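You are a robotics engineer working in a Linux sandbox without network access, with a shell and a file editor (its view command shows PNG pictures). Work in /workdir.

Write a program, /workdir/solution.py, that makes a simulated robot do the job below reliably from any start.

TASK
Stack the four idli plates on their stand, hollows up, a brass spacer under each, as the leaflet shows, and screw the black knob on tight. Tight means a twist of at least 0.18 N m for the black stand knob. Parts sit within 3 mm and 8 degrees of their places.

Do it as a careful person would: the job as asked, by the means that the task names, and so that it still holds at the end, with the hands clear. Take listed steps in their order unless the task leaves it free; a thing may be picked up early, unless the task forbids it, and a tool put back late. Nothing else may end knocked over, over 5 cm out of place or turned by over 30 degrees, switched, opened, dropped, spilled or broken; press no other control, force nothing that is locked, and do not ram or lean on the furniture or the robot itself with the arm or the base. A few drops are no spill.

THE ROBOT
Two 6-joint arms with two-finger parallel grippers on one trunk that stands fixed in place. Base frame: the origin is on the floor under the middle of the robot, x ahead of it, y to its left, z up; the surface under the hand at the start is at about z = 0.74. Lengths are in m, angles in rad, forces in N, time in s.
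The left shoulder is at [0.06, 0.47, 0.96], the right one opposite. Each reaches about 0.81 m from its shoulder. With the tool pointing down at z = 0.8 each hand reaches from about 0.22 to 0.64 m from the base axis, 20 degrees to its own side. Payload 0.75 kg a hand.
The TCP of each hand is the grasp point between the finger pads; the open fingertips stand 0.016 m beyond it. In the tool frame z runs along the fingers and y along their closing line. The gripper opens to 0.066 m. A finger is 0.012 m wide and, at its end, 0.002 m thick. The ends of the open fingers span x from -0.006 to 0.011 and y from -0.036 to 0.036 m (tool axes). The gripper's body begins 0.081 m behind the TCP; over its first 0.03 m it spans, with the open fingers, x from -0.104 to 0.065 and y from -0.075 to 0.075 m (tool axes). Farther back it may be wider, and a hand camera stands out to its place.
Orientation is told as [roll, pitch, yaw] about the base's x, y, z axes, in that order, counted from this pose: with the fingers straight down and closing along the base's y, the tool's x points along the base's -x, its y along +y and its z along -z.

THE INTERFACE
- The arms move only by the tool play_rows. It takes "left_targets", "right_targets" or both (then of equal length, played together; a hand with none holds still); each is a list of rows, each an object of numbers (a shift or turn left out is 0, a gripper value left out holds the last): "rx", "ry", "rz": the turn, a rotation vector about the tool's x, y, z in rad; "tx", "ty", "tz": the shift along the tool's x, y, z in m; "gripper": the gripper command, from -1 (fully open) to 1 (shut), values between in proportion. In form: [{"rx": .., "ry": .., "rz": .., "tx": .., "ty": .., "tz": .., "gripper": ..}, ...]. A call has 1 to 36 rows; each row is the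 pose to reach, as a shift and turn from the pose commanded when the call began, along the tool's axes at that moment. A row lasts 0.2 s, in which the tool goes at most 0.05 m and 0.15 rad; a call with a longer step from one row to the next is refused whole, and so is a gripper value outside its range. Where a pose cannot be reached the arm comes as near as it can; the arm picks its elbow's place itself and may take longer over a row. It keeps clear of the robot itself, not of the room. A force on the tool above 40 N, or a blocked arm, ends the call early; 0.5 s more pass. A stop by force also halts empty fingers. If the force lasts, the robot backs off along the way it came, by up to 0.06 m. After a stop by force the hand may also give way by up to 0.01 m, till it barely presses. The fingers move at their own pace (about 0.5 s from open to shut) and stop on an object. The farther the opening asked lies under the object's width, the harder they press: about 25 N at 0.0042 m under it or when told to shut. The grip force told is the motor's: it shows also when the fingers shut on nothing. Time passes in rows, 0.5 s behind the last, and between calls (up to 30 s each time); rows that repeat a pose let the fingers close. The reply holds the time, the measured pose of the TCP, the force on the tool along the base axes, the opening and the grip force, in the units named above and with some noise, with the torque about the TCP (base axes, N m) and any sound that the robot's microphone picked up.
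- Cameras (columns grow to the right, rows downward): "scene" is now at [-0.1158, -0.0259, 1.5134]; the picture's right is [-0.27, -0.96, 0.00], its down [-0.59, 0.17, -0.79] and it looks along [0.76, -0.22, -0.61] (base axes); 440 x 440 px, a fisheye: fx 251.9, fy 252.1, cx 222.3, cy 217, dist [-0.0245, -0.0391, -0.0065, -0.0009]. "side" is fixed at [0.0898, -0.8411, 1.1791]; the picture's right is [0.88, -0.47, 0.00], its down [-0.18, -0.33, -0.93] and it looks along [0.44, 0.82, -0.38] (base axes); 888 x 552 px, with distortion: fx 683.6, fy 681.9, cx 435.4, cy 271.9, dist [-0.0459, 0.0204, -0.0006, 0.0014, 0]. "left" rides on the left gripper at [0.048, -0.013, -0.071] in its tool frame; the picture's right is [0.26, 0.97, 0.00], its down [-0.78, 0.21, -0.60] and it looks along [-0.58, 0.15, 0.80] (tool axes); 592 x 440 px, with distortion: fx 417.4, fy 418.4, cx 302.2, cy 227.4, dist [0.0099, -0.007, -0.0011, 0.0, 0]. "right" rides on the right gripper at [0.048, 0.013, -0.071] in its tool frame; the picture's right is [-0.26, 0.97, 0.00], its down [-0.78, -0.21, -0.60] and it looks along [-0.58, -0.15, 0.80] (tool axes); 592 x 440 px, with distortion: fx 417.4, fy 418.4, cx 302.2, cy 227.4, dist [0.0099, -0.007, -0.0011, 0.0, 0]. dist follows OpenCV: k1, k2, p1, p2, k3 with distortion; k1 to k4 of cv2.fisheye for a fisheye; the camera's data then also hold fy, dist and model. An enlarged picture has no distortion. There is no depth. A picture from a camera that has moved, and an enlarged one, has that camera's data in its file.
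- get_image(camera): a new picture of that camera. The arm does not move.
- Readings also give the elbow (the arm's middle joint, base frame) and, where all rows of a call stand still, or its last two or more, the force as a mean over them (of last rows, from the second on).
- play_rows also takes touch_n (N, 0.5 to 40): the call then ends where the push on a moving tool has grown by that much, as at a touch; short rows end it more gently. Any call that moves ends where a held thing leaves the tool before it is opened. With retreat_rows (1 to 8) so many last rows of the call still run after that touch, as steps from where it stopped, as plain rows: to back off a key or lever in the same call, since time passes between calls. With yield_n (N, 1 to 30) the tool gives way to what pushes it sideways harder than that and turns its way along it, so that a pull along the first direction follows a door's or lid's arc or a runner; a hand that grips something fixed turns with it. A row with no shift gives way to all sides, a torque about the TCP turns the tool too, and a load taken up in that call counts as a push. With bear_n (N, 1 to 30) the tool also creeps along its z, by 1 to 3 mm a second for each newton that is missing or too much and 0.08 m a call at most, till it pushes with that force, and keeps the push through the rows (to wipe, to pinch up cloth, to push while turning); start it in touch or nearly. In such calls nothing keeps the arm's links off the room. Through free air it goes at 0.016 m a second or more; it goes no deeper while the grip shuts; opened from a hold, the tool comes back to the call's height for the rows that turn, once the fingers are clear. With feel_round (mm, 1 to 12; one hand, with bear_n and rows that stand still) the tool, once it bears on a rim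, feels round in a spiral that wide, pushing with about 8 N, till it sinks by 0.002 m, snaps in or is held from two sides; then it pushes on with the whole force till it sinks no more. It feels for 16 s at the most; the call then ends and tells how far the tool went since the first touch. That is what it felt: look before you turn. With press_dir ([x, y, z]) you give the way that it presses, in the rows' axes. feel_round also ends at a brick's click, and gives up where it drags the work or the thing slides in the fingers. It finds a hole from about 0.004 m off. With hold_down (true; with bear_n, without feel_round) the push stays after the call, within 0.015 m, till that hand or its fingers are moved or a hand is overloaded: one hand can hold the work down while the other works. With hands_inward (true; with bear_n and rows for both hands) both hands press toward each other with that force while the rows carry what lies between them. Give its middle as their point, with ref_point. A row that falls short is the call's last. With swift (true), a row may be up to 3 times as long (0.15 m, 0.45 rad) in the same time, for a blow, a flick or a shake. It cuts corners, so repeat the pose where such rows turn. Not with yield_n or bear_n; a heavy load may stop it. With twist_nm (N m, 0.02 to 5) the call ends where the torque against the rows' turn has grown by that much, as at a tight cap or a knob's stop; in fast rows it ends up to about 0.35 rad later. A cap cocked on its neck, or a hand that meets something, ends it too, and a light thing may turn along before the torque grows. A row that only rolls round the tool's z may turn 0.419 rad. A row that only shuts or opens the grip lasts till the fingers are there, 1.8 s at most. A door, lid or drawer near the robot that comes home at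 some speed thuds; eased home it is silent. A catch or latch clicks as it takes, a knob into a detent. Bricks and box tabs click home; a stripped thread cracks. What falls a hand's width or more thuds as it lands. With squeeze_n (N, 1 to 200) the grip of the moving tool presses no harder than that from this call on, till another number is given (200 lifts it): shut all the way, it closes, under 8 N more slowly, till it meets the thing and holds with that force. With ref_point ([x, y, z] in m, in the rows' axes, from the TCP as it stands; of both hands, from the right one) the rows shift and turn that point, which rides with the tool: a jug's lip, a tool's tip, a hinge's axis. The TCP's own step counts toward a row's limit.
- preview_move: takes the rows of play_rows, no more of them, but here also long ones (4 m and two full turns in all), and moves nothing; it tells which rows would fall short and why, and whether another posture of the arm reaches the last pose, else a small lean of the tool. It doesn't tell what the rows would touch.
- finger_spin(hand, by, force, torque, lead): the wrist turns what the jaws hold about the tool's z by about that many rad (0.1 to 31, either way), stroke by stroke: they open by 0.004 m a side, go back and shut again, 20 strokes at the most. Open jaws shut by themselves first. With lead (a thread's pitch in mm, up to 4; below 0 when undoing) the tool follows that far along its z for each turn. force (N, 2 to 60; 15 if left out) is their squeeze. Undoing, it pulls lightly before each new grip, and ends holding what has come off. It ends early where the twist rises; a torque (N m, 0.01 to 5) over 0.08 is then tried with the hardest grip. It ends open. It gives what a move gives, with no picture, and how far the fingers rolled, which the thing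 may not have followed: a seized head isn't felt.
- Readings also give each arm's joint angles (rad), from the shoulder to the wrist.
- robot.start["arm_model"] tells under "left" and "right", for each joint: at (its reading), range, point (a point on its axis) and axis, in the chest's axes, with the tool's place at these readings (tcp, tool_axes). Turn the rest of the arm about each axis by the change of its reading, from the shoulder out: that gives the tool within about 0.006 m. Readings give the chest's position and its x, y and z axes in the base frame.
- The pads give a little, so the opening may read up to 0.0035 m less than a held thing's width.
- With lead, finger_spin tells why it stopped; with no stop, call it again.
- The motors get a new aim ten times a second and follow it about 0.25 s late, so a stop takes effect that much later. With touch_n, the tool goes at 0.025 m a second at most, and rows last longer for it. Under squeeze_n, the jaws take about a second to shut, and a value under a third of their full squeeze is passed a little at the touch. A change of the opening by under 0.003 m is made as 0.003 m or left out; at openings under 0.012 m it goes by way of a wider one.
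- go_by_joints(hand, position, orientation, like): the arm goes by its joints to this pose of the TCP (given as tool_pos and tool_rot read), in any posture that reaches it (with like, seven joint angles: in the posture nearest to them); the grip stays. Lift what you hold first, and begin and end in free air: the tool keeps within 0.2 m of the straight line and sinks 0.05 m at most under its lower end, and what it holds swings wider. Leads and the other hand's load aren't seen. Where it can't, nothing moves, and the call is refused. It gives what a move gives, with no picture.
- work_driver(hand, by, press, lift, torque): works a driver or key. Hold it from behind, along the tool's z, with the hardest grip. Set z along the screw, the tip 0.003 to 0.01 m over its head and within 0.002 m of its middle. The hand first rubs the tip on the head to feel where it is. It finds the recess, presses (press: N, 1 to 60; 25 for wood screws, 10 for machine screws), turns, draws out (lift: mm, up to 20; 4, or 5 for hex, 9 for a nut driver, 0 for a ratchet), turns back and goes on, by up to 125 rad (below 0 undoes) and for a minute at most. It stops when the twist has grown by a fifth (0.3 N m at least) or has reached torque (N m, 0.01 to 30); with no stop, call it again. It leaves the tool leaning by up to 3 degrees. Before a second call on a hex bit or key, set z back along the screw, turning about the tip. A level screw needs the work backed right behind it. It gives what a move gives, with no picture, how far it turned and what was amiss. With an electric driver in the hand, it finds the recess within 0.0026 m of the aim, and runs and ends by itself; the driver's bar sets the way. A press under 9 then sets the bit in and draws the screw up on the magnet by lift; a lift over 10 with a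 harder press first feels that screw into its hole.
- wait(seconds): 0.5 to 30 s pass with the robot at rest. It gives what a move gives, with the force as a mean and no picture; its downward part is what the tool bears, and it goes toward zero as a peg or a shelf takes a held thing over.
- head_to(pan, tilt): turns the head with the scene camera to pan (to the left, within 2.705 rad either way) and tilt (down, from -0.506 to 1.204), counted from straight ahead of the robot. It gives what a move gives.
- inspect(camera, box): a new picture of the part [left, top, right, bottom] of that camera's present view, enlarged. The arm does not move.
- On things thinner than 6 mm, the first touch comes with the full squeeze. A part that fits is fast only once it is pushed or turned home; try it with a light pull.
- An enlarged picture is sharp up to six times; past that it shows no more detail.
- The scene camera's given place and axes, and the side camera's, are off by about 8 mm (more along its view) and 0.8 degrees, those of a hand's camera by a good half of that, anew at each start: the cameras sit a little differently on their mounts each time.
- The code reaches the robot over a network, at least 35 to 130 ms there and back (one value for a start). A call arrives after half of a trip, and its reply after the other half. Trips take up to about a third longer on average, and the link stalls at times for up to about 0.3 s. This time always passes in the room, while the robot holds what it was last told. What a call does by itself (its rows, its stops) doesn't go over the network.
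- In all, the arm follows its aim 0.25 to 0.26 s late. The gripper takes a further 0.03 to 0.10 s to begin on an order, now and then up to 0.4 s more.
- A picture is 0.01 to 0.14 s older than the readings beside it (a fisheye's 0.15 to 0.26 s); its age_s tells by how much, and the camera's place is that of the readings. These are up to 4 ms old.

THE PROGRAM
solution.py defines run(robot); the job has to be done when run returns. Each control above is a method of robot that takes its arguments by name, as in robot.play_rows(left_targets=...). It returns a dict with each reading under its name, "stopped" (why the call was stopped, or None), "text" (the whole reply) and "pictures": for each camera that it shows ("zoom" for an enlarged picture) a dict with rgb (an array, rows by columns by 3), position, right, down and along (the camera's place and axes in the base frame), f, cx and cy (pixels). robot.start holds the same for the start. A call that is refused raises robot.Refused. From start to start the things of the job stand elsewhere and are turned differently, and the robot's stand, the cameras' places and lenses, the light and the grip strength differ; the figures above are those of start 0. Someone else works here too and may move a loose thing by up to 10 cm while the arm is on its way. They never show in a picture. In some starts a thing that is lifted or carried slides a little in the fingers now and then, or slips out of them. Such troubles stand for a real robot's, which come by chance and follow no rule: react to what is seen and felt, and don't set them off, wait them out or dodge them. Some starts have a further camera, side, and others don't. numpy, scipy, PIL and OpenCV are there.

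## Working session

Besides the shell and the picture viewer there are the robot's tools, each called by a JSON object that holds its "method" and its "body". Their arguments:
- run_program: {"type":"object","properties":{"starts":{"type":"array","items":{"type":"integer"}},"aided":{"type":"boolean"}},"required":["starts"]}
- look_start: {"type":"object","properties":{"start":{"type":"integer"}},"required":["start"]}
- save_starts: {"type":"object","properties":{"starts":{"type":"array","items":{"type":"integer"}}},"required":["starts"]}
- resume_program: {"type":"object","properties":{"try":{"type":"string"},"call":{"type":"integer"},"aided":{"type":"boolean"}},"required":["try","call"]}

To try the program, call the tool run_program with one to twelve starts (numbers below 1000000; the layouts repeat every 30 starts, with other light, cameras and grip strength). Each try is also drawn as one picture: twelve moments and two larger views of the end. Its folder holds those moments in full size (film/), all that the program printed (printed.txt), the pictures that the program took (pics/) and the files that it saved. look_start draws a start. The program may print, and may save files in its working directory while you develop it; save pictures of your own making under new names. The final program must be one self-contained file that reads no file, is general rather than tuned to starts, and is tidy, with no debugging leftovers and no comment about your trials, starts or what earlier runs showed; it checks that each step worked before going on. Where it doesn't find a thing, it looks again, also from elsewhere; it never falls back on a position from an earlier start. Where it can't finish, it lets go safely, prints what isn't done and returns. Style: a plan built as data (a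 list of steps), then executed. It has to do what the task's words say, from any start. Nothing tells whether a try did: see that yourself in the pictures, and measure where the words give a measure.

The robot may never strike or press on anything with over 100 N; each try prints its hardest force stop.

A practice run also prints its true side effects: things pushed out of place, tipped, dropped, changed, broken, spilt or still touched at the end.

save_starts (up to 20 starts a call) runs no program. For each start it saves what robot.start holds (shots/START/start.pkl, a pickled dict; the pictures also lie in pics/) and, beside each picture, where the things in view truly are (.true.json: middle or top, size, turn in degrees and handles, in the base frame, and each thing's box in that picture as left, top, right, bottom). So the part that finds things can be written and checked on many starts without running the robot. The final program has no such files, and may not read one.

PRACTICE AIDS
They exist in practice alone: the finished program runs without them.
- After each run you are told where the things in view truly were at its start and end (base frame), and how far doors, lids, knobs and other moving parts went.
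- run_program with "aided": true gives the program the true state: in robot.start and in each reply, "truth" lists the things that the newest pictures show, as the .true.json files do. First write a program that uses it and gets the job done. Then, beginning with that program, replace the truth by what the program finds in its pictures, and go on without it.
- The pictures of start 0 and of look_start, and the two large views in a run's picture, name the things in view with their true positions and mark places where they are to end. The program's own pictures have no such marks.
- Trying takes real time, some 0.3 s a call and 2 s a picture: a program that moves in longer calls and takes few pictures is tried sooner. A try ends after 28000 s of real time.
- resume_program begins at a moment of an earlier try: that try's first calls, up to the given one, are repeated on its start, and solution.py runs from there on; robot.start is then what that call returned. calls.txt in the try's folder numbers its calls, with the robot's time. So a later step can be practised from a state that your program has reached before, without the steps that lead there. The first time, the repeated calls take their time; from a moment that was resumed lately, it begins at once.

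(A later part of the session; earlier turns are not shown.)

```bash
cd /workdir; sed -n 232,290p src/60_job.py; cat src/10_geometry.py src/20_camera.py
```

```text
        scores = shift_scores(view, view.tones, edges, shifts, 0.0014 * view.pixels_per_metre(self.stand), 0.12)
        here = scores[np.linalg.norm(shifts, axis=1) < 0.009].max()
        log('still', here, scores.max(), mm(shifts[scores.argmax()][:2]))
        return here > 0.8 * scores.max()

    def better_place(self):
        """A free place for the stand that both arms reach well, or None if it is well enough where it is."""
        room = free_room(self.table_view, self.stand, SEATS[self.count] - TABLE)
        spots = np.vstack([self.stand, self.table_view.points[room > FOOT_RADIUS + 0.008]])
        room = np.r_[0.1, room[room > FOOT_RADIUS + 0.008]]
        left, right = (np.linalg.norm((spots - arm.chain.shoulder)[:, :2], axis=1) for arm in self.arms)
        cost = (10 * np.maximum(right - 0.525, 0) + 5 * np.maximum(left - 0.61, 0)
                + 0.3 * np.linalg.norm(spots - self.stand, axis=1) + 3 * np.maximum(0.1 - room, 0))
        log('place', mm(self.stand), mm(spots[cost.argmin()]), cost[0], cost.min(), left[cost.argmin()], right[cost.argmin()])
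        return spots[cost.argmin()] if cost[0] > cost.min() + 0.15 else None

    def bring_stand(self):
        """Lifts the stand a little by its rod and sets it down where both arms reach over it."""
        goal = self.better_place() if self.count < 7 else None
        if goal is None:
            return
        arm = self.nearest_arm(self.stand)
        self.find_tip(arm)
        grip = self.tip - 0.028 * UP
        R = self.least_tilt(arm, grip + 0.04 * UP, 0, ROD_POINT)
        self.viewer = None
        arm.go(*arm.over(grip - R @ ROD_POINT - 0.045 * toward(heading_of(R)), R, TIP + 0.03), opening=0.045)
        arm.go((grip - R @ ROD_POINT, R), step=0.015)
        arm.settle(ROD_POINT, grip, R, 0.001, 0.003)
        arm.stay(3, 0)
        log('rod width', arm.opening, dg(math.acos(-R[2, 2])))
        need(arm.opening > 0.002, 'the fingers missed the rod')
        lift = (0.032 + 0.002 * self.count) * UP
        p, R = arm.pose()
        arm.go((p + lift, R), step=0.008)
        log('lifted', mm(arm.pose()[0] - p))
        p, R = arm.pose()
        arm.go((p + flat(goal - arm.point(ROD_POINT)), R), step=0.01, hold=2)
        p, R = arm.pose()
        arm.go((p - lift, R), step=0.004, hold=1)
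        arm.stay(2, 0.045)
        self.stand = np.r_[arm.point(ROD_POINT)[:2], TABLE]
        p, R = arm.pose()
        arm.go((p - 0.06 * toward(heading_of(R)) + 0.01 * UP, R), step=0.02)
        need(self.see_stack(arm, self.count), 'the stand is not where it was set down')
        log('set down', mm(self.stand - goal))
        need(np.linalg.norm(self.stand - goal) < 0.02, 'the stand is not where it should be')

    # Taking a thing up

    def clearance(self, thing, p, R):
        """How near the open fingers and the hand come to other things."""
        half = WIDTH[thing.kind] / 2 + 0.007
        fingers = np.array([[x, s * (half + 0.003 + 0.43 * back), FINGER_END - back] for s in (1, -1)
                            for back in (0, 0.01, 0.02, 0.04) for x in (-0.002 - 0.3 * back, 0.009 + 0.21 * back)])
        points = p + np.vstack([fingers, HAND]) @ R.T
        others = [(t.base, PLATE_RADIUS if t.kind == 'plate' else WIDTH[t.kind] / 2, t.base[2] + HEIGHT[t.kind])
                  for t in self.loose if np.linalg.norm(t.base - thing.base) > 0.012]
        others += [(self.stand, PLATE_RADIUS, SEATS[self.count]), (self.stand, 0.02, 2.0)]
import math

import cv2
import numpy as np
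from scipy.ndimage import gaussian_filter1d
from scipy.spatial.transform import Rotation

# ---------------------------------------------------------------- geometry

UP = np.array([0.0, 0.0, 1.0])
LEVEL = np.eye(3)
THIRD = 2 * math.pi / 3
DEG = math.pi / 180


class Trouble(Exception):
    """A step did not work out."""


def unit(v):
    return np.asarray(v, float) / np.linalg.norm(v)


def wrap(angle, period=2 * math.pi):
    return (angle + period / 2) % period - period / 2


def flat(v):
    return np.array([v[0], v[1], 0.0])


def toward(azimuth):
    return np.array([math.cos(azimuth), math.sin(azimuth), 0.0])


def azimuth_of(v):
    return math.atan2(v[1], v[0])


def turn(vector):
    """Rotation matrix of a rotation vector."""
    return cv2.Rodrigues(np.asarray(vector, float))[0]


def turn_of(R):
    return Rotation.from_matrix(R).as_rotvec()


def leaning(x, y):
    return turn([x, y, 0.0])


def frame_of(axis):
    """The smallest rotation that takes the vertical to this axis."""
    w = np.cross(UP, axis)
    size = np.linalg.norm(w)
    return turn(w * math.atan2(size, axis[2]) / max(size, 1e-9))


def hand_frame(heading, tilt):
    """Tool axes with the fingers tilted from straight down toward heading, and closing across it."""
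    return turn(UP * heading) @ turn([0, -tilt, 0]) @ np.diag([-1.0, 1.0, -1.0])


def heading_of(R):
    return math.atan2(-R[0, 1], R[1, 1])


def robust_fit(residual, start, prior, spread, rounds=6):
    """Gauss-Newton with Cauchy weights. Residuals are in units of their own scatter; the unknowns
    have the given prior values and spreads. Returns the unknowns, their covariance and the residuals."""
    x, spread = np.array(start, float), np.asarray(spread, float)
    for _ in range(rounds):
        r = residual(x)
        J = np.array([(residual(x + step) - r) * 1e3 for step in np.diag(spread * 1e-3)]).T
        scale = max(2.0, 1.5 * np.median(np.abs(r))) if len(r) else 1.0
        w = 1 / (1 + (r / scale) ** 2)
        cov = np.linalg.inv(J.T @ (w[:, None] * J) + np.eye(len(x)))
        x = x - spread * (cov @ (J.T @ (w * r) + (x - prior) / spread))
    return x, cov * np.outer(spread, spread), residual(x)


# ---------------------------------------------------------------- pictures

class View:
    """One picture with its camera's model."""

    def __init__(self, picture):
        self.rgb = np.asarray(picture['rgb'], np.float32)
        self.h, self.w = self.rgb.shape[:2]
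        self.pos = np.array(picture['position'], float)
        axes = np.array([picture['right'], picture['down'], picture['along']], float).T
        self.R = Rotation.from_matrix(axes).as_matrix()
        self.f = np.array([picture['f'], picture.get('fy', picture['f'])], float)
        self.c = np.array([picture['cx'], picture['cy']], float)
        self.dist = np.array(picture['dist'], float) if picture.get('dist') is not None else None
        self.fisheye = picture.get('model') == 'fisheye'
        self.tones = np.log(self.rgb + 40)
        self.grey = np.log(self.rgb.mean(2) + 40)
        self.hands = []

    def project(self, points):
        Q = (np.asarray(points, float) - self.pos) @ self.R
        xy = Q[..., :2] / np.maximum(Q[..., 2:], 1e-3)
        if self.dist is not None:
            k = self.dist
            r2 = (xy ** 2).sum(-1, keepdims=True)
            if self.fisheye:
                r = np.sqrt(r2) + 1e-12
                t = np.arctan(r)
                xy = xy * t * (1 + k[0] * t ** 2 + k[1] * t ** 4 + k[2] * t ** 6 + k[3] * t ** 8) / r
            else:
                r2 = np.minimum(r2, 2.0)
                x, y = xy[..., :1], xy[..., 1:]
                skew = [2 * k[2] * x * y + k[3] * (r2 + 2 * x * x), k[2] * (r2 + 2 * y * y) + 2 * k[3] * x * y]
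                xy = xy * (1 + k[0] * r2 + k[1] * r2 ** 2) + np.concatenate(skew, -1)
        return xy * self.f + self.c

    def pixels_per_metre(self, point):
        return self.f[0] / np.linalg.norm(point - self.pos)

    def inside(self, uv, margin=2):
        u, v = uv[..., 0], uv[..., 1]
        return (u > margin) & (u < self.w - 1 - margin) & (v > margin) & (v < self.h - 1 - margin)

    def shows(self, points):
        """Which points lie in the picture with no known finger in front of them."""
        seen = self.inside(self.project(points), 4)
        back = self.pos - points
        back = back / np.linalg.norm(back, axis=1, keepdims=True)
        rays = points[:, None] + back[:, None] * (0.001 * 1.09 ** np.arange(8, 70) - 0.001)[:, None]
        ahead = (rays - self.pos) @ self.R[:, 2] > 0
        for p, R, opening in self.hands:
            seen &= ~(in_fingers((rays - p) @ R, opening) & ahead).any(1)
        return seen

    def flattened(self, centre, half, res, axes=LEVEL):
        """The picture resampled on a square of a plane, and which of it was seen."""
        g = np.arange(-half, half + res / 2, res)
        uv = self.project(centre + g[None, :, None] * axes[:, 0] + g[:, None, None] * axes[:, 1])
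        shrink = res * self.pixels_per_metre(centre)
        source = cv2.GaussianBlur(self.rgb, (0, 0), 0.4 * shrink) if shrink > 1.3 else self.rgb
        return sample(source, uv), self.inside(uv)

    def box_round(self, points):
        """A box for inspect, shaped like the picture, that holds these points."""
        uv = self.project(points)
        size = np.array([self.w, self.h])
        half = size / 2 * np.clip(((uv.max(0) - uv.min(0)) / size).max(), 1 / 6, 1)
        middle = np.clip((uv.max(0) + uv.min(0)) / 2, half, size - half)
        return [int(round(v)) for v in (*(middle - half), *(middle + half))]


def sample(image, uv):
    points = np.asarray(uv, np.float32).reshape(-1, 2)
    padded = np.vstack([points, np.zeros((-len(points) % 1024, 2), np.float32)]).reshape(-1, 1024, 2)
    values = cv2.remap(image, padded, None, cv2.INTER_LINEAR, borderMode=cv2.BORDER_REPLICATE)
    return values.reshape(-1, *image.shape[2:])[:len(points)].reshape(uv.shape[:-1] + image.shape[2:])


def ball(centre, radius):
    """Points on a sphere, to say what an enlarged picture has to hold."""
    d = np.array([[x, y, z] for x in (-1, 0, 1) for y in (-1, 0, 1) for z in (-1, 0, 1) if x or y or z], float)
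    return centre + radius * d / np.linalg.norm(d, axis=1, keepdims=True)


# An outline model is an array of rows: a point, the edge's tangent there, and the outward direction.

def line_edges(a, b, outward, n):
    a, b = np.array(a, float), np.array(b, float)
    s = (np.arange(n)[:, None] + 0.5) / n
    return np.hstack([a + s * (b - a), np.tile(unit(b - a), (n, 1)), np.tile(outward, (n, 1))])


def arc_edges(centre, axes, r, z, n, first=0.0, last=2 * math.pi):
    a = first + (last - first) * (np.arange(n) + 0.5) / n
    outward = np.c_[np.cos(a), np.sin(a)] @ axes[:, :2].T
    tangent = np.c_[-np.sin(a), np.cos(a)] @ axes[:, :2].T
    return np.hstack([centre + r * outward + z * axes[:, 2], tangent, outward])


def facing(view, centre, axes, r):
    """The angles round a cylinder between which its wall faces the camera."""
    v = axes.T @ (view.pos - centre)
    half = math.acos(min(0.95, r / max(math.hypot(v[0], v[1]), 1e-6)))
    return azimuth_of(v) - half, azimuth_of(v) + half


def near_edges(view, centre, axes, r, z, n):
    return arc_edges(centre, axes, r, z, n, *facing(view, centre, axes, r))


def far_edges(view, centre, axes, r, z, n):
    first, last = facing(view, centre, axes, r)
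    return arc_edges(centre, axes, r, z, n, last, first + 2 * math.pi)


def wall_edges(view, centre, axes, r, low, high, n):
    sides = [axes @ toward(a) for a in facing(view, centre, axes, r)]
    return np.vstack([line_edges(centre + r * d + low * axes[:, 2], centre + r * d + high * axes[:, 2], d, n)
                      for d in sides])


def outline(view, edges):
    """Picture points and outward normals of an outline model."""
    uv = view.project(edges[:, :3])
    t = view.project(edges[:, :3] + 1e-5 * edges[:, 3:6]) - uv
    normal = t[:, ::-1] * [1, -1] / (np.linalg.norm(t, axis=1, keepdims=True) + 1e-12)
    outward = view.project(edges[:, :3] + 1e-5 * edges[:, 6:9]) - uv
    return uv, normal * np.where((normal * outward).sum(1) < 0, -1, 1)[:, None]


def edge_steps(image, uv, normal, reach, smooth):
    """The offset along each normal to the best step within reach, and that step's height.
    In a grey image only steps from dark inside to light outside count."""
    s = np.arange(-reach - 3 * smooth, reach + 3 * smooth + 0.01, 0.5)
    line = uv[:, None] + s[:, None] * normal[:, None]
    aside = smooth * (normal[:, ::-1] * [1, -1])[:, None]
    profile = sum(sample(image, line + k * aside) for k in (-1, 0, 1)) / 3
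    d = gaussian_filter1d(profile, 2 * smooth, axis=1, order=1, mode='nearest') * 5 * smooth
    d = np.maximum(d, 0) if image.ndim == 2 else np.sqrt((d ** 2).mean(2))
    peak = np.zeros(d.shape, bool)
    peak[:, 1:-1] = (d[:, 1:-1] >= d[:, :-2]) & (d[:, 1:-1] > d[:, 2:])
    score = np.where(peak & (np.abs(s) <= reach), np.sqrt(d) * np.exp(-0.5 * (s / reach) ** 2), 0)
    k = np.clip(score.argmax(1), 1, len(s) - 2)
    a, b, c = (d[np.arange(len(uv)), k + i] for i in (-1, 0, 1))
    return s[k] + 0.5 * np.clip((c - a) / 2 / np.maximum(2 * b - a - c, 1e-9), -1, 1), b * (score.max(1) > 0)


def shift_scores(view, image, edges, shifts, blur, enough):
    """How well the outline lies on the picture's edges after each shift, from 0 to 1."""
    smooth = cv2.GaussianBlur(image, (0, 0), blur)
    gu, gv = (cv2.Sobel(smooth, -1, *order, ksize=1) * 1.25 * blur for order in ((1, 0), (0, 1)))
    normal = outline(view, edges)[1].astype(np.float32)
    nu, nv = (normal[:, i] if image.ndim == 2 else normal[:, i, None] for i in (0, 1))
    scores = []
    for batch in np.array_split(shifts, 1 + len(shifts) // 2000):
        uv = view.project(edges[:, :3] + batch[:, None])
        u, v = sample(gu, uv), sample(gv, uv)
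        across, along = u * nu + v * nv, u * nv - v * nu
        if image.ndim == 3:
            across, along = np.sqrt((across ** 2).mean(2)), np.sqrt((along ** 2).mean(2))
        step = np.maximum(across - np.abs(along), 0)
        scores.append((step / (step + enough) * view.inside(uv)).mean(1))
    return np.concatenate(scores)


def grid(reach, step):
    axes = [np.arange(-round(r / step), round(r / step) + 1) * step for r in reach]
    return np.stack(np.meshgrid(*axes, indexing='ij'), -1).reshape(-1, 3)


def fit_outline(view, image, model, start, prior, spread, reaches, least, smooth=1.0):
    """Draws model(x) onto the picture's edges. Returns x, its covariance, and for each visible
    point of the outline whether an edge lies on it (nan for the hidden ones)."""
    x = np.array(start, float)
    for reach in reaches:
        edges = model(x)
        uv, normal = outline(view, edges)
        offset, height = edge_steps(image, uv, normal, reach, smooth)
        seen = view.shows(edges[:, :3])
        use = seen & (height > least)
        target = uv + offset[:, None] * normal
        scatter = max(0.3 * smooth, reach / 8)
        x, cov, r = robust_fit(lambda x: ((view.project(model(x)[:, :3]) - target) * normal).sum(1)[use] / scatter,
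                               x, prior, np.array(spread) / 3, 3)
    hits = np.where(seen, 0.0, np.nan)
    hits[use] = np.abs(r) * scatter < smooth
    return x, cov, hits


def share(hits):
    seen = ~np.isnan(hits)
    return hits[seen].mean() if seen.sum() >= 0.25 * len(hits) else 0.0


def dark_spots(image, seen, sigma, least):
    """Centres and strengths of small round dark spots, strongest first."""
    G = cv2.GaussianBlur(np.log(image.mean(2) + 40), (0, 0), sigma)
    xx, yy = cv2.Sobel(G, -1, 2, 0, ksize=1) * sigma ** 2, cv2.Sobel(G, -1, 0, 2, ksize=1) * sigma ** 2
    xy = cv2.Sobel(G, -1, 1, 1, ksize=3) * sigma ** 2 / 4
    weak = (xx + yy) / 2 - np.hypot((xx - yy) / 2, xy)
    S = np.sqrt(np.maximum(xx * yy - xy ** 2, 0)) * (weak > 0)
    peak = (S == cv2.dilate(S, np.ones((5, 5)))) & (weak > least) & (weak > 0.4 * S) & seen
    peak[[0, -1]] = peak[:, [0, -1]] = False
    y, x = np.nonzero(peak)
    order = np.argsort(-weak[y, x])[:300]
    y, x = y[order], x[order]

    def between(a, b):
        return np.clip((b - a) / 2 / np.maximum(2 * S[y, x] - a - b, 1e-9), -1, 1)

    return np.c_[x + between(S[y, x - 1], S[y, x + 1]), y + between(S[y - 1, x], S[y + 1, x])], weak[y, x]
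```

```bash
cd /workdir; cat src/30_things.py src/40_survey.py src/55_head.py
```

```text
# ---------------------------------------------------------------- the things and how to find them

TABLE, TRAY = 0.740, 0.744
FOOT_RADIUS, FOOT_RIM, BOSS_TOP = 0.068, 0.0035, 0.016
ROD_RADIUS, ROD_TOP = 0.003, 0.180
TIP_RADIUS, CHAMFER, THREAD, PITCH = 0.002, 0.002, 0.0121, 0.001
BORE_RADIUS = 0.0036
SPACER_RADIUS, SPACER_HEIGHT = 0.009, 0.015
PLATE_RADIUS, HUB_RADIUS, HUB_HEIGHT = 0.080, 0.010, 0.023
PLATE_FACE = 0.0123                     # the face with the vents, above the hub's lower end
VENT_GROUP = np.array([[0.054, 0, 0], [0.062, 0, 0], [0.069, 0.005, 0], [0.069, -0.005, 0]])
VENTS = np.vstack([VENT_GROUP @ turn(UP * k * THIRD).T for k in range(3)])
KNOB_RADIUS, KNOB_HEIGHT, STEM_RADIUS, STEM_HEIGHT = 0.0159, 0.029, 0.009, 0.0157
KNOB_CROWN = (0.0155, 0.0272)            # radius and height of the rounded edge as it shows from above
MIDDLE = {'plate': PLATE_FACE, 'spacer': SPACER_HEIGHT, 'knob': 0.022, 'foot': 0.002}     # the height of what is seen
FINGER_END = 0.016


class Thing:
    """A round thing: the middle of its underside, its axes, and how well the picture bore it out."""

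    def __init__(self, kind, base, axes=LEVEL, quality=1.0):
        self.kind, self.base, self.axes, self.quality = kind, np.array(base, float), axes, quality

    @property
    def axis(self):
        return self.axes[:, 2]

    @property
    def yaw(self):
        return azimuth_of(self.axes[:, 0])

    def at(self, height):
        return self.base + height * self.axis


def in_fingers(points, opening):
    """Which points, given in tool axes, lie inside a finger."""
    x, y, back = points[..., 0], np.abs(points[..., 1]) - opening / 2, FINGER_END - points[..., 2]
    return ((back > -0.0005) & (back < 0.1) & (y > 0.0003) & (y < 0.003 + 0.43 * back)
            & (x > -0.002 - 0.3 * back) & (x < 0.009 + 0.21 * back))


def finger_edges(opening):
    """The fingers' outline as the hand's own camera sees it, in tool axes."""
    edges = []
    for s in (1, -1):
        y = opening / 2
        edges += [line_edges([-0.00225, s * (y + 0.00017), 0.014], [-0.01585, s * (y + 0.00393), -0.024], [0, -s, 0], 20),
                  line_edges([0.00666, s * y, FINGER_END], [-0.00003, s * y, FINGER_END], [0, -s, 0], 8),
                  line_edges([0.00857, s * (y + 0.00296), 0.014], [0.01389, s * (y + 0.01415), -0.012], [1, 0, 1], 20)]
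    return np.vstack(edges)


def find_mount(view, opening):
    """How the camera sits off its nominal place on the hand (shift and turn), from the fingers in
    a view whose camera is given in tool axes. Returns None if they were not made out."""
    edges = finger_edges(opening)
    shifts = grid([0.014, 0.014, 0.016], 0.001)
    start = np.r_[-shifts[shift_scores(view, view.grey, edges[::2], shifts, 4.0, 0.4).argmax()], 0, 0, 0]

    def model(x):
        R = turn(x[3:])
        return np.hstack([(edges[:, :3] - view.pos - x[:3]) @ R + view.pos, edges[:, 3:6] @ R, edges[:, 6:] @ R])

    x, _, hits = fit_outline(view, view.grey, model, start, np.zeros(6), [0.006] * 3 + [0.006] * 3, (10, 5, 3, 2), 0.2)
    return x if share(hits) > 0.65 else None


def vent_groups(z, power):
    """Groups of four spots (complex positions) in the vents' pattern: spots, plate's centre, direction."""
    groups = []
    for i, j in zip(*np.nonzero(np.abs(np.abs(z[:, None] - z) - 0.008) < 0.002)):
        miss = [np.abs(z - z[j] - (z[j] - z[i]) * (7 + 5j * s) / 8) for s in (1, -1)]
        if max(m.min() for m in miss) < 0.0017:
            spots = [i, j, miss[0].argmin(), miss[1].argmin()]
            way = (z[spots[2]] + z[spots[3]]) / 2 - z[i]
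            groups.append((spots, z[j] - 0.062 * way / abs(way), np.angle(way)))
    return sorted(groups, key=lambda group: -power[group[0]].min())[:16]


def find_plate(view, near, reach=0.04, axis=UP):
    """The plate nearest to a guessed place, from the vent holes; its x axis points at a group of them."""
    res, half = 0.0004, PLATE_RADIUS + reach
    axes = frame_of(axis)
    middle = near + PLATE_FACE * axis
    xy, power = dark_spots(*view.flattened(middle, half, res, axes), 0.0012 / res, 0.015)
    xy = xy * res - half
    uv = view.project(middle + xy @ axes[:, :2].T)
    groups = vent_groups(xy[:, 0] + 1j * xy[:, 1], power)
    scale = view.pixels_per_metre(middle)

    def axes_of(x):
        return leaning(*x[3:5]) @ turn(UP * x[5])

    def vents(x):
        return view.project(VENTS @ axes_of(x).T + x[:3])

    found = []
    for spots, centre, yaw in groups:
        pairs = dict(enumerate(spots))
        for others, other_centre, other_yaw in groups:
            k = int(round((other_yaw - yaw) / THIRD)) % 3
            if 4 * k not in pairs and abs(other_centre - centre) < 0.035 and abs(wrap(other_yaw - yaw, THIRD)) < 0.35:
                pairs.update({4 * k + n: spot for n, spot in enumerate(others)})
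        x = prior = np.r_[middle + axes[:, :2] @ [centre.real, centre.imag], turn_of(axes)[:2], yaw]
        for gate in (0.003, 0.0012, 0.0006, 0.0006):
            holes, seen = list(pairs), uv[list(pairs.values())]
            x, _, _ = robust_fit(lambda x: (vents(x)[holes] - seen).ravel() / 0.12, x, prior,
                                 [0.03] * 3 + [0.06, 0.06, 0.5], 4)
            D = np.linalg.norm(vents(x)[:, None] - uv, axis=2)
            pairs = {n: D[n].argmin() for n in range(len(VENTS)) if D[n].min() < max(gate * scale, 1.0)}
            if len(pairs) < 4:
                break
        plate = Thing('plate', x[:3] - PLATE_FACE * axes_of(x)[:, 2], axes_of(x), len(pairs))
        if len(pairs) >= 6 and np.linalg.norm(plate.base - near) < reach + 0.02:
            found.append(plate)
            if len(pairs) >= 8:
                break
    return max(found, key=lambda plate: plate.quality, default=None)


def spacer_edges(view, base, axes):
    return np.vstack([arc_edges(base, axes, SPACER_RADIUS, SPACER_HEIGHT, 48),
                      arc_edges(base, axes, BORE_RADIUS, SPACER_HEIGHT, 24),
                      wall_edges(view, base, axes, SPACER_RADIUS, 0.001, SPACER_HEIGHT - 0.001, 5),
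                      near_edges(view, base, axes, SPACER_RADIUS, 0, 10)])


def knob_edges(view, base, axes):
    first, last = facing(view, base, axes, KNOB_RADIUS)
    return np.vstack([far_edges(view, base, axes, *KNOB_CROWN, 40),
                      arc_edges(base, axes, KNOB_RADIUS, STEM_HEIGHT, 12, first + 0.1, first + 0.9),
                      arc_edges(base, axes, KNOB_RADIUS, STEM_HEIGHT, 12, last - 0.9, last - 0.1)])


def foot_edges(view, base, axes):
    return np.vstack([far_edges(view, base, axes, FOOT_RADIUS - 0.0003, FOOT_RIM, 50),
                      near_edges(view, base, axes, FOOT_RADIUS - 0.0014, FOOT_RIM + 0.0005, 20),
                      near_edges(view, base, axes, FOOT_RADIUS, 0, 20),
                      wall_edges(view, base, axes, ROD_RADIUS, BOSS_TOP + 0.004, 0.05, 8)])


def hub_edges(view, base, axes):
    return np.vstack([arc_edges(base, axes, HUB_RADIUS, HUB_HEIGHT, 48), arc_edges(base, axes, BORE_RADIUS, HUB_HEIGHT, 24)])


def find_outline(view, kind, near, reach, axes=LEVEL, lean=0.003):
    """The spacer, knob, foot or plate's hub within reach (along x, y and z) of a guessed place."""
    edges, image, size, least = {'spacer': (spacer_edges, view.tones, SPACER_RADIUS, 0.04),
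                                 'plate': (hub_edges, view.tones, HUB_RADIUS, 0.02),
                                 'knob': (knob_edges, view.grey, KNOB_RADIUS, 0.06),
                                 'foot': (foot_edges, view.tones, FOOT_RADIUS, 0.03)}[kind]
    scale = view.pixels_per_metre(near)
    step = max(size / 16, max(reach) / 50, np.prod(reach) ** (1 / 3) / 12)
    blur = max(1.0, 0.7 * step * scale)
    shifts = grid(reach, step)
    start = near + shifts[shift_scores(view, image, edges(view, near, axes)[::2], shifts, blur, 4 * least).argmax()]
    x, cov, hits = fit_outline(view, image, lambda x: edges(view, x[:3], leaning(*x[3:]) @ axes), np.r_[start, 0, 0],
                               np.r_[near, 0, 0], np.r_[np.maximum(reach, 2e-4), lean, lean],
                               (2 * blur + 2, blur + 2, 3, 2), least)
    return Thing(kind, x[:3], leaning(*x[3:]) @ axes, share(hits))


def thread_scores(view, tip, ways, shifts):
    """How much more the picture is striped like a thread on the rod than beside it, after each shift in a plane."""
    res, half = 0.0001, np.abs(shifts).max() + 0.018
    grey = np.log(view.flattened(tip, half, res, ways.T)[0].mean(2) + 40)
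    wave = np.exp(2j * math.pi * res / PITCH * np.arange(len(grey)))[:, None] * (grey - cv2.GaussianBlur(grey, (0, 0), 5))
    stripes = np.float32(np.hypot(*(cv2.GaussianBlur(part, (0, 0), 2, sigmaY=10) for part in (wave.real, wave.imag))))
    stripes /= stripes + 0.01

    def mean_at(columns, heights):
        points = [[x * ROD_RADIUS, z - drop * math.sqrt(max(1 - x * x, 0))] for x in columns for z in heights]
        return sample(stripes, (shifts[:, None] + points + half) / res).mean(1)

    drop = ROD_RADIUS * (view.pos - tip)[2] / np.linalg.norm(flat(view.pos - tip))
    columns, heights = (-0.85, -0.6, -0.2, 0.2, 0.6, 0.85), np.linspace(-0.01, -0.003, 5)
    return (mean_at(columns, heights) - 0.6 * mean_at((-1.4, -1.15, 1.15, 1.4), heights)
            - 0.4 * mean_at(columns, (0.001, 0.003, 0.005)))


def rod_scores(view, tip, bare, shifts, step):
    """How well the picture shows the rod, with a length of it bare, after each shift of its tip."""
    ways = np.array([unit(np.cross(UP, tip - view.pos)), UP])
    edges = [wall_edges(view, tip, LEVEL, ROD_RADIUS, -bare, -CHAMFER, 20), far_edges(view, tip, LEVEL, TIP_RADIUS, 0, 20),
             near_edges(view, tip, LEVEL, ROD_RADIUS, -THREAD, 8)]
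    edges += [line_edges(tip + TIP_RADIUS * side, tip + ROD_RADIUS * side - CHAMFER * UP, side, 4) for side in (ways[0], -ways[0])]
    rays, ahead = tip + shifts - view.pos, np.cross(*ways)
    on_plane = (view.pos + rays * ((tip - view.pos) @ ahead / (rays @ ahead))[:, None] - tip) @ ways.T
    plane = grid([*np.abs(on_plane).max(0), 0], step)[:, :2]
    blur = max(1.0, 0.00018 * view.pixels_per_metre(tip))
    scores = shift_scores(view, view.tones, np.vstack(edges), plane @ ways, blur, 0.04) + thread_scores(view, tip, ways, plane)
    return sample(np.float32(scores).reshape(len(set(plane[:, 0])), -1).T, (on_plane - plane[0]) / step)


def find_rod(views, tip, bare, reach):
    """The rod's tip within reach (along x, y and z) of a guessed place, from one view or more."""
    for reach, step in ((reach, 0.00025), ([0.0012] * 3, 0.0001)):
        shifts = grid(reach, step)
        scores = np.array([rod_scores(view, tip, bare, shifts, step) for view in views])
        best = scores.sum(0).argmax()
        tip = tip + shifts[best]
    return Thing('rod', tip, quality=scores[:, best].min())


def find_held_plate(view, hub):
    """The plate whose hub has been found, with the turn and lean that the visible vents show."""
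    res, half = 0.0004, PLATE_RADIUS
    xy, _ = dark_spots(*view.flattened(hub.at(PLATE_FACE), half, res, hub.axes), 0.0012 / res, 0.015)
    uv = view.project(hub.at(PLATE_FACE) + (xy * res - half) @ hub.axes[:, :2].T)
    top, arms = hub.at(HUB_HEIGHT), (VENTS + (PLATE_FACE - HUB_HEIGHT) * UP) @ hub.axes.T
    gate = 0.0008 * view.pixels_per_metre(top)

    def misses(x):
        return view.project(top + arms @ turn(x).T)[:, None] - uv

    if len(uv) == 0:
        return None
    turns = [hub.axes @ [a, b, c] for a in (-0.015, 0, 0.015) for b in (-0.015, 0, 0.015) for c in np.arange(-0.3, 0.3, 0.008)]
    x = max(turns, key=lambda x: np.maximum(1.5 * gate - np.linalg.norm(misses(x), axis=2).min(1), 0).sum())
    for _ in range(2):
        D = np.linalg.norm(misses(x), axis=2)
        holes = np.nonzero(D.min(1) < 1.5 * gate)[0]
        x, _, r = robust_fit(lambda x: misses(x)[holes, D.argmin(1)[holes]].ravel() / 0.4, x, hub.axis * (x @ hub.axis),
                             [0.008, 0.008, 0.008], 3)
    axes = turn(x) @ hub.axes
    plate = Thing('plate', top - HUB_HEIGHT * axes[:, 2], axes, len(holes))
    return plate if len(holes) >= 3 and np.abs(r).max() < 4 else None


# ---------------------------------------------------------------- surveying the table

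NEAR, FAR, WIDE = 0.16, 0.82, 0.76       # the part of the table that is surveyed
CELL = 0.00125


def mosaic(views):
    """Pictures from one place, joined into one whose pixels are equal squares of the table top."""
    eye = views[0].pos
    x, y = np.meshgrid(np.arange(FAR, NEAR, -CELL), np.arange(WIDE, -WIDE, -CELL), indexing='ij')
    points = np.stack([x, y, np.full_like(x, TABLE)], -1)
    total, weights = np.zeros(points.shape), np.full(x.shape, 1e-6)
    for view in views:
        uv = view.project(points)
        weight = np.clip(np.minimum(uv, [view.w - 1, view.h - 1] - uv).min(2), 0, 20) * view.f[0] ** 4 * 1e-11
        total += weight[..., None] * sample(view.rgb, uv)
        weights += weight
    top = View(dict(rgb=total / weights[..., None], position=eye, right=[0, -1, 0], down=[-1, 0, 0], along=-UP,
                    f=(eye[2] - TABLE) / CELL, cx=(WIDE - eye[1]) / CELL, cy=(FAR - eye[0]) / CELL))
    top.points, top.seen = points, weights > 1e-3
    return top


def ring_mean(image, inner, outer):
    n = int(outer / CELL) + 1
    r = CELL * np.hypot(*np.mgrid[-n:n + 1, -n:n + 1])
    kernel = np.float32((r >= inner) & (r <= outer))
    return cv2.filter2D(image, -1, kernel / kernel.sum())


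def best_places(points, scores, least, apart, count):
    places = []
    while len(places) < count and scores.max() > least:
        places.append(points[scores.argmax()])
        scores = np.where(np.linalg.norm(points - places[-1], axis=1) < apart, least, scores)
    return places


def likely_places(top, kind, floor):
    """Where things of a kind may stand, the likeliest first."""
    if kind in ('plate', 'foot'):
        radius, rim = (PLATE_RADIUS, PLATE_FACE + 0.002) if kind == 'plate' else (FOOT_RADIUS, FOOT_RIM)
        middle = np.array([(NEAR + FAR) / 2, 0, floor])
        shifts = grid([(FAR - NEAR) / 2, WIDE, 0], 0.005)
        scores = shift_scores(top, top.tones, arc_edges(middle, LEVEL, radius, rim, 36), shifts, 2.5, 0.1)
        return best_places(middle + shifts, scores, 0.2, 0.05, 6)
    if kind == 'spacer':
        red, green, blue = np.moveaxis(top.tones, 2, 0)
        yellow = np.minimum(green - blue, 0.25 + 2 * (red - green)) - 1.5 * np.maximum(red - green - 0.3, 0)
        scores = np.minimum(ring_mean(yellow, 0.005, 0.008) - ring_mean(yellow, 0.012, 0.016),
                            ring_mean(top.grey, 0.005, 0.008) - ring_mean(top.grey, 0, 0.0025))
        height, least = SPACER_HEIGHT, 0.08
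    else:
        brightest = top.tones.max(2)
        dark = np.clip((np.median(brightest[top.seen]) - 0.45 - brightest) / 0.2, 0, 1)
        scores = ring_mean(dark, 0, 0.015) - 2 * ring_mean(dark, 0.027, 0.035)
        height, least = KNOB_HEIGHT - 0.009, 0.3
    points = top.points.reshape(-1, 3)
    points = top.pos + (points - top.pos) * (top.pos[2] - floor - height) / (top.pos[2] - TABLE) - height * UP
    return best_places(points, scores.ravel(), least, 0.017 if kind == 'spacer' else 0.04, 6)


def free_room(top, foot, height):
    """For each pixel of the table, how far the bare table top reaches round it. What the stand hides,
    with plates up to this height, counts as bare."""
    tones = cv2.GaussianBlur(top.tones, (0, 0), 1.0)
    distance = np.linalg.norm(top.points[..., :2] - foot[:2], axis=2)
    change = tones - np.median(tones[(distance > 0.085) & (distance < 0.11) & (top.points[..., 0] < foot[0] + 0.03)], 0)
    light = change.mean(2)
    bare = np.uint8((np.abs(change - light[..., None]).max(2) < 0.12) & (np.abs(light) < 0.4))
    bare[distance < FOOT_RADIUS + 0.006] = 1
    for length, width in ((ROD_TOP, 0.02), (height, 0.2 * (height > 0.04))):
        ends = top.project(np.array([foot, foot + length * UP])).round().astype(int).tolist()
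        cv2.line(bare, *map(tuple, ends), 1, 1 + int(width / CELL))
    bare = cv2.morphologyEx(bare, cv2.MORPH_CLOSE, np.ones((3, 3), np.uint8))
    return CELL * cv2.distanceTransform(np.pad(bare, 1), cv2.DIST_L2, cv2.DIST_MASK_PRECISE)[1:-1, 1:-1]


class Eye:
    """What any camera can do with its method look()."""

    def table(self):
        return mosaic([self.look()])

    def find(self, kind, near, reach):
        """A thing that stands near a guessed place, or None. It is given the guess's height."""
        radius = {'plate': PLATE_RADIUS, 'foot': FOOT_RADIUS}.get(kind, KNOB_RADIUS)
        view = self.look(ball(near, radius + reach + 0.01))
        if kind == 'plate':
            thing = find_plate(view, near, reach)
        else:
            thing = find_outline(view, kind, near, [reach, reach, 0.01 if kind == 'foot' else 0], lean=0.01)
            thing = thing if thing.quality > 0.6 else None
        if thing is not None:
            middle = thing.at(MIDDLE[kind]) - view.pos
            thing.seen_height, thing.eye, thing.ray = thing.base[2], view.pos, view.R.T @ unit(middle)
            thing.base = view.pos + middle * (near[2] + MIDDLE[kind] - view.pos[2]) / middle[2] - MIDDLE[kind] * UP
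        return thing

    def gather(self, top, kind, floor):
        """The things of a kind in a view of the table, each borne out by an enlarged picture."""
        things = []
        for place in likely_places(top, kind, floor):
            thing = self.find(kind, place, 0.012)
            if thing is not None and all(np.linalg.norm(thing.base - other.base) > 0.015 for other in things):
                things.append(thing)
                yield thing


# ---------------------------------------------------------------- the head

class Head(Eye):
    """The scene camera, with the offset of its mount as learned from what the hands saw."""

    def __init__(self, body):
        self.body, self.mount, self.lens = body, np.zeros(6), None

    def aim(self, pan, tilt):
        self.body.call('head_to', pan=pan, tilt=tilt)
        self.lens = self.look()

    def look(self, points=None):
        view = self.body.picture('scene', None if points is None else self.lens.box_round(points))
        view.told = view.pos, view.R
        self.correct(view, self.mount)
        view.hands = [(*arm.pose(), arm.opening) for arm in self.body.arms.values()]
        return view

    @staticmethod
    def correct(view, mount):
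        p, R = view.told
        view.pos, view.R = p + R @ mount[:3], R @ turn(mount[3:])

    def table(self):
        boxes = [np.array([[x, y + side, TABLE] for x in (NEAR + 0.06, FAR - 0.08) for side in (-0.23, 0.23)])
                 for y in (-0.4, 0, 0.4)]
        return mosaic([self.look()] + [self.look(box) for box in boxes])

    def agree(self, pairs):
        """Sets the mount's offset and the arms' turn about their bases so that all see the things in
        the same places. Each pair is an arm, a thing as that arm saw it, and as the head saw it."""
        arms = list(self.body.arms.values())

        def residual(x):
            self.correct(self.lens, x[:6])
            out = []
            for arm, by_arm, by_head in pairs:
                pivot = arm.chain.points[0]
                point = pivot + turn(arm.chain.axes[0] * x[6 + arms.index(arm)]) @ (by_arm.at(MIDDLE[by_arm.kind]) - pivot)
                out.append((self.lens.R.T @ unit(point - self.lens.pos) - by_head.ray) / 0.001)
            return np.concatenate(out)

        x, _, r = robust_fit(residual, np.zeros(8), np.zeros(8), [0.008] * 3 + [0.014] * 3 + [0.02] * 2, 8)
        self.mount = x[:6]
        self.correct(self.lens, self.mount)
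        for arm, change in zip(arms, x[6:]):
            arm.offsets[0] += change
        return np.abs(r).max()
```

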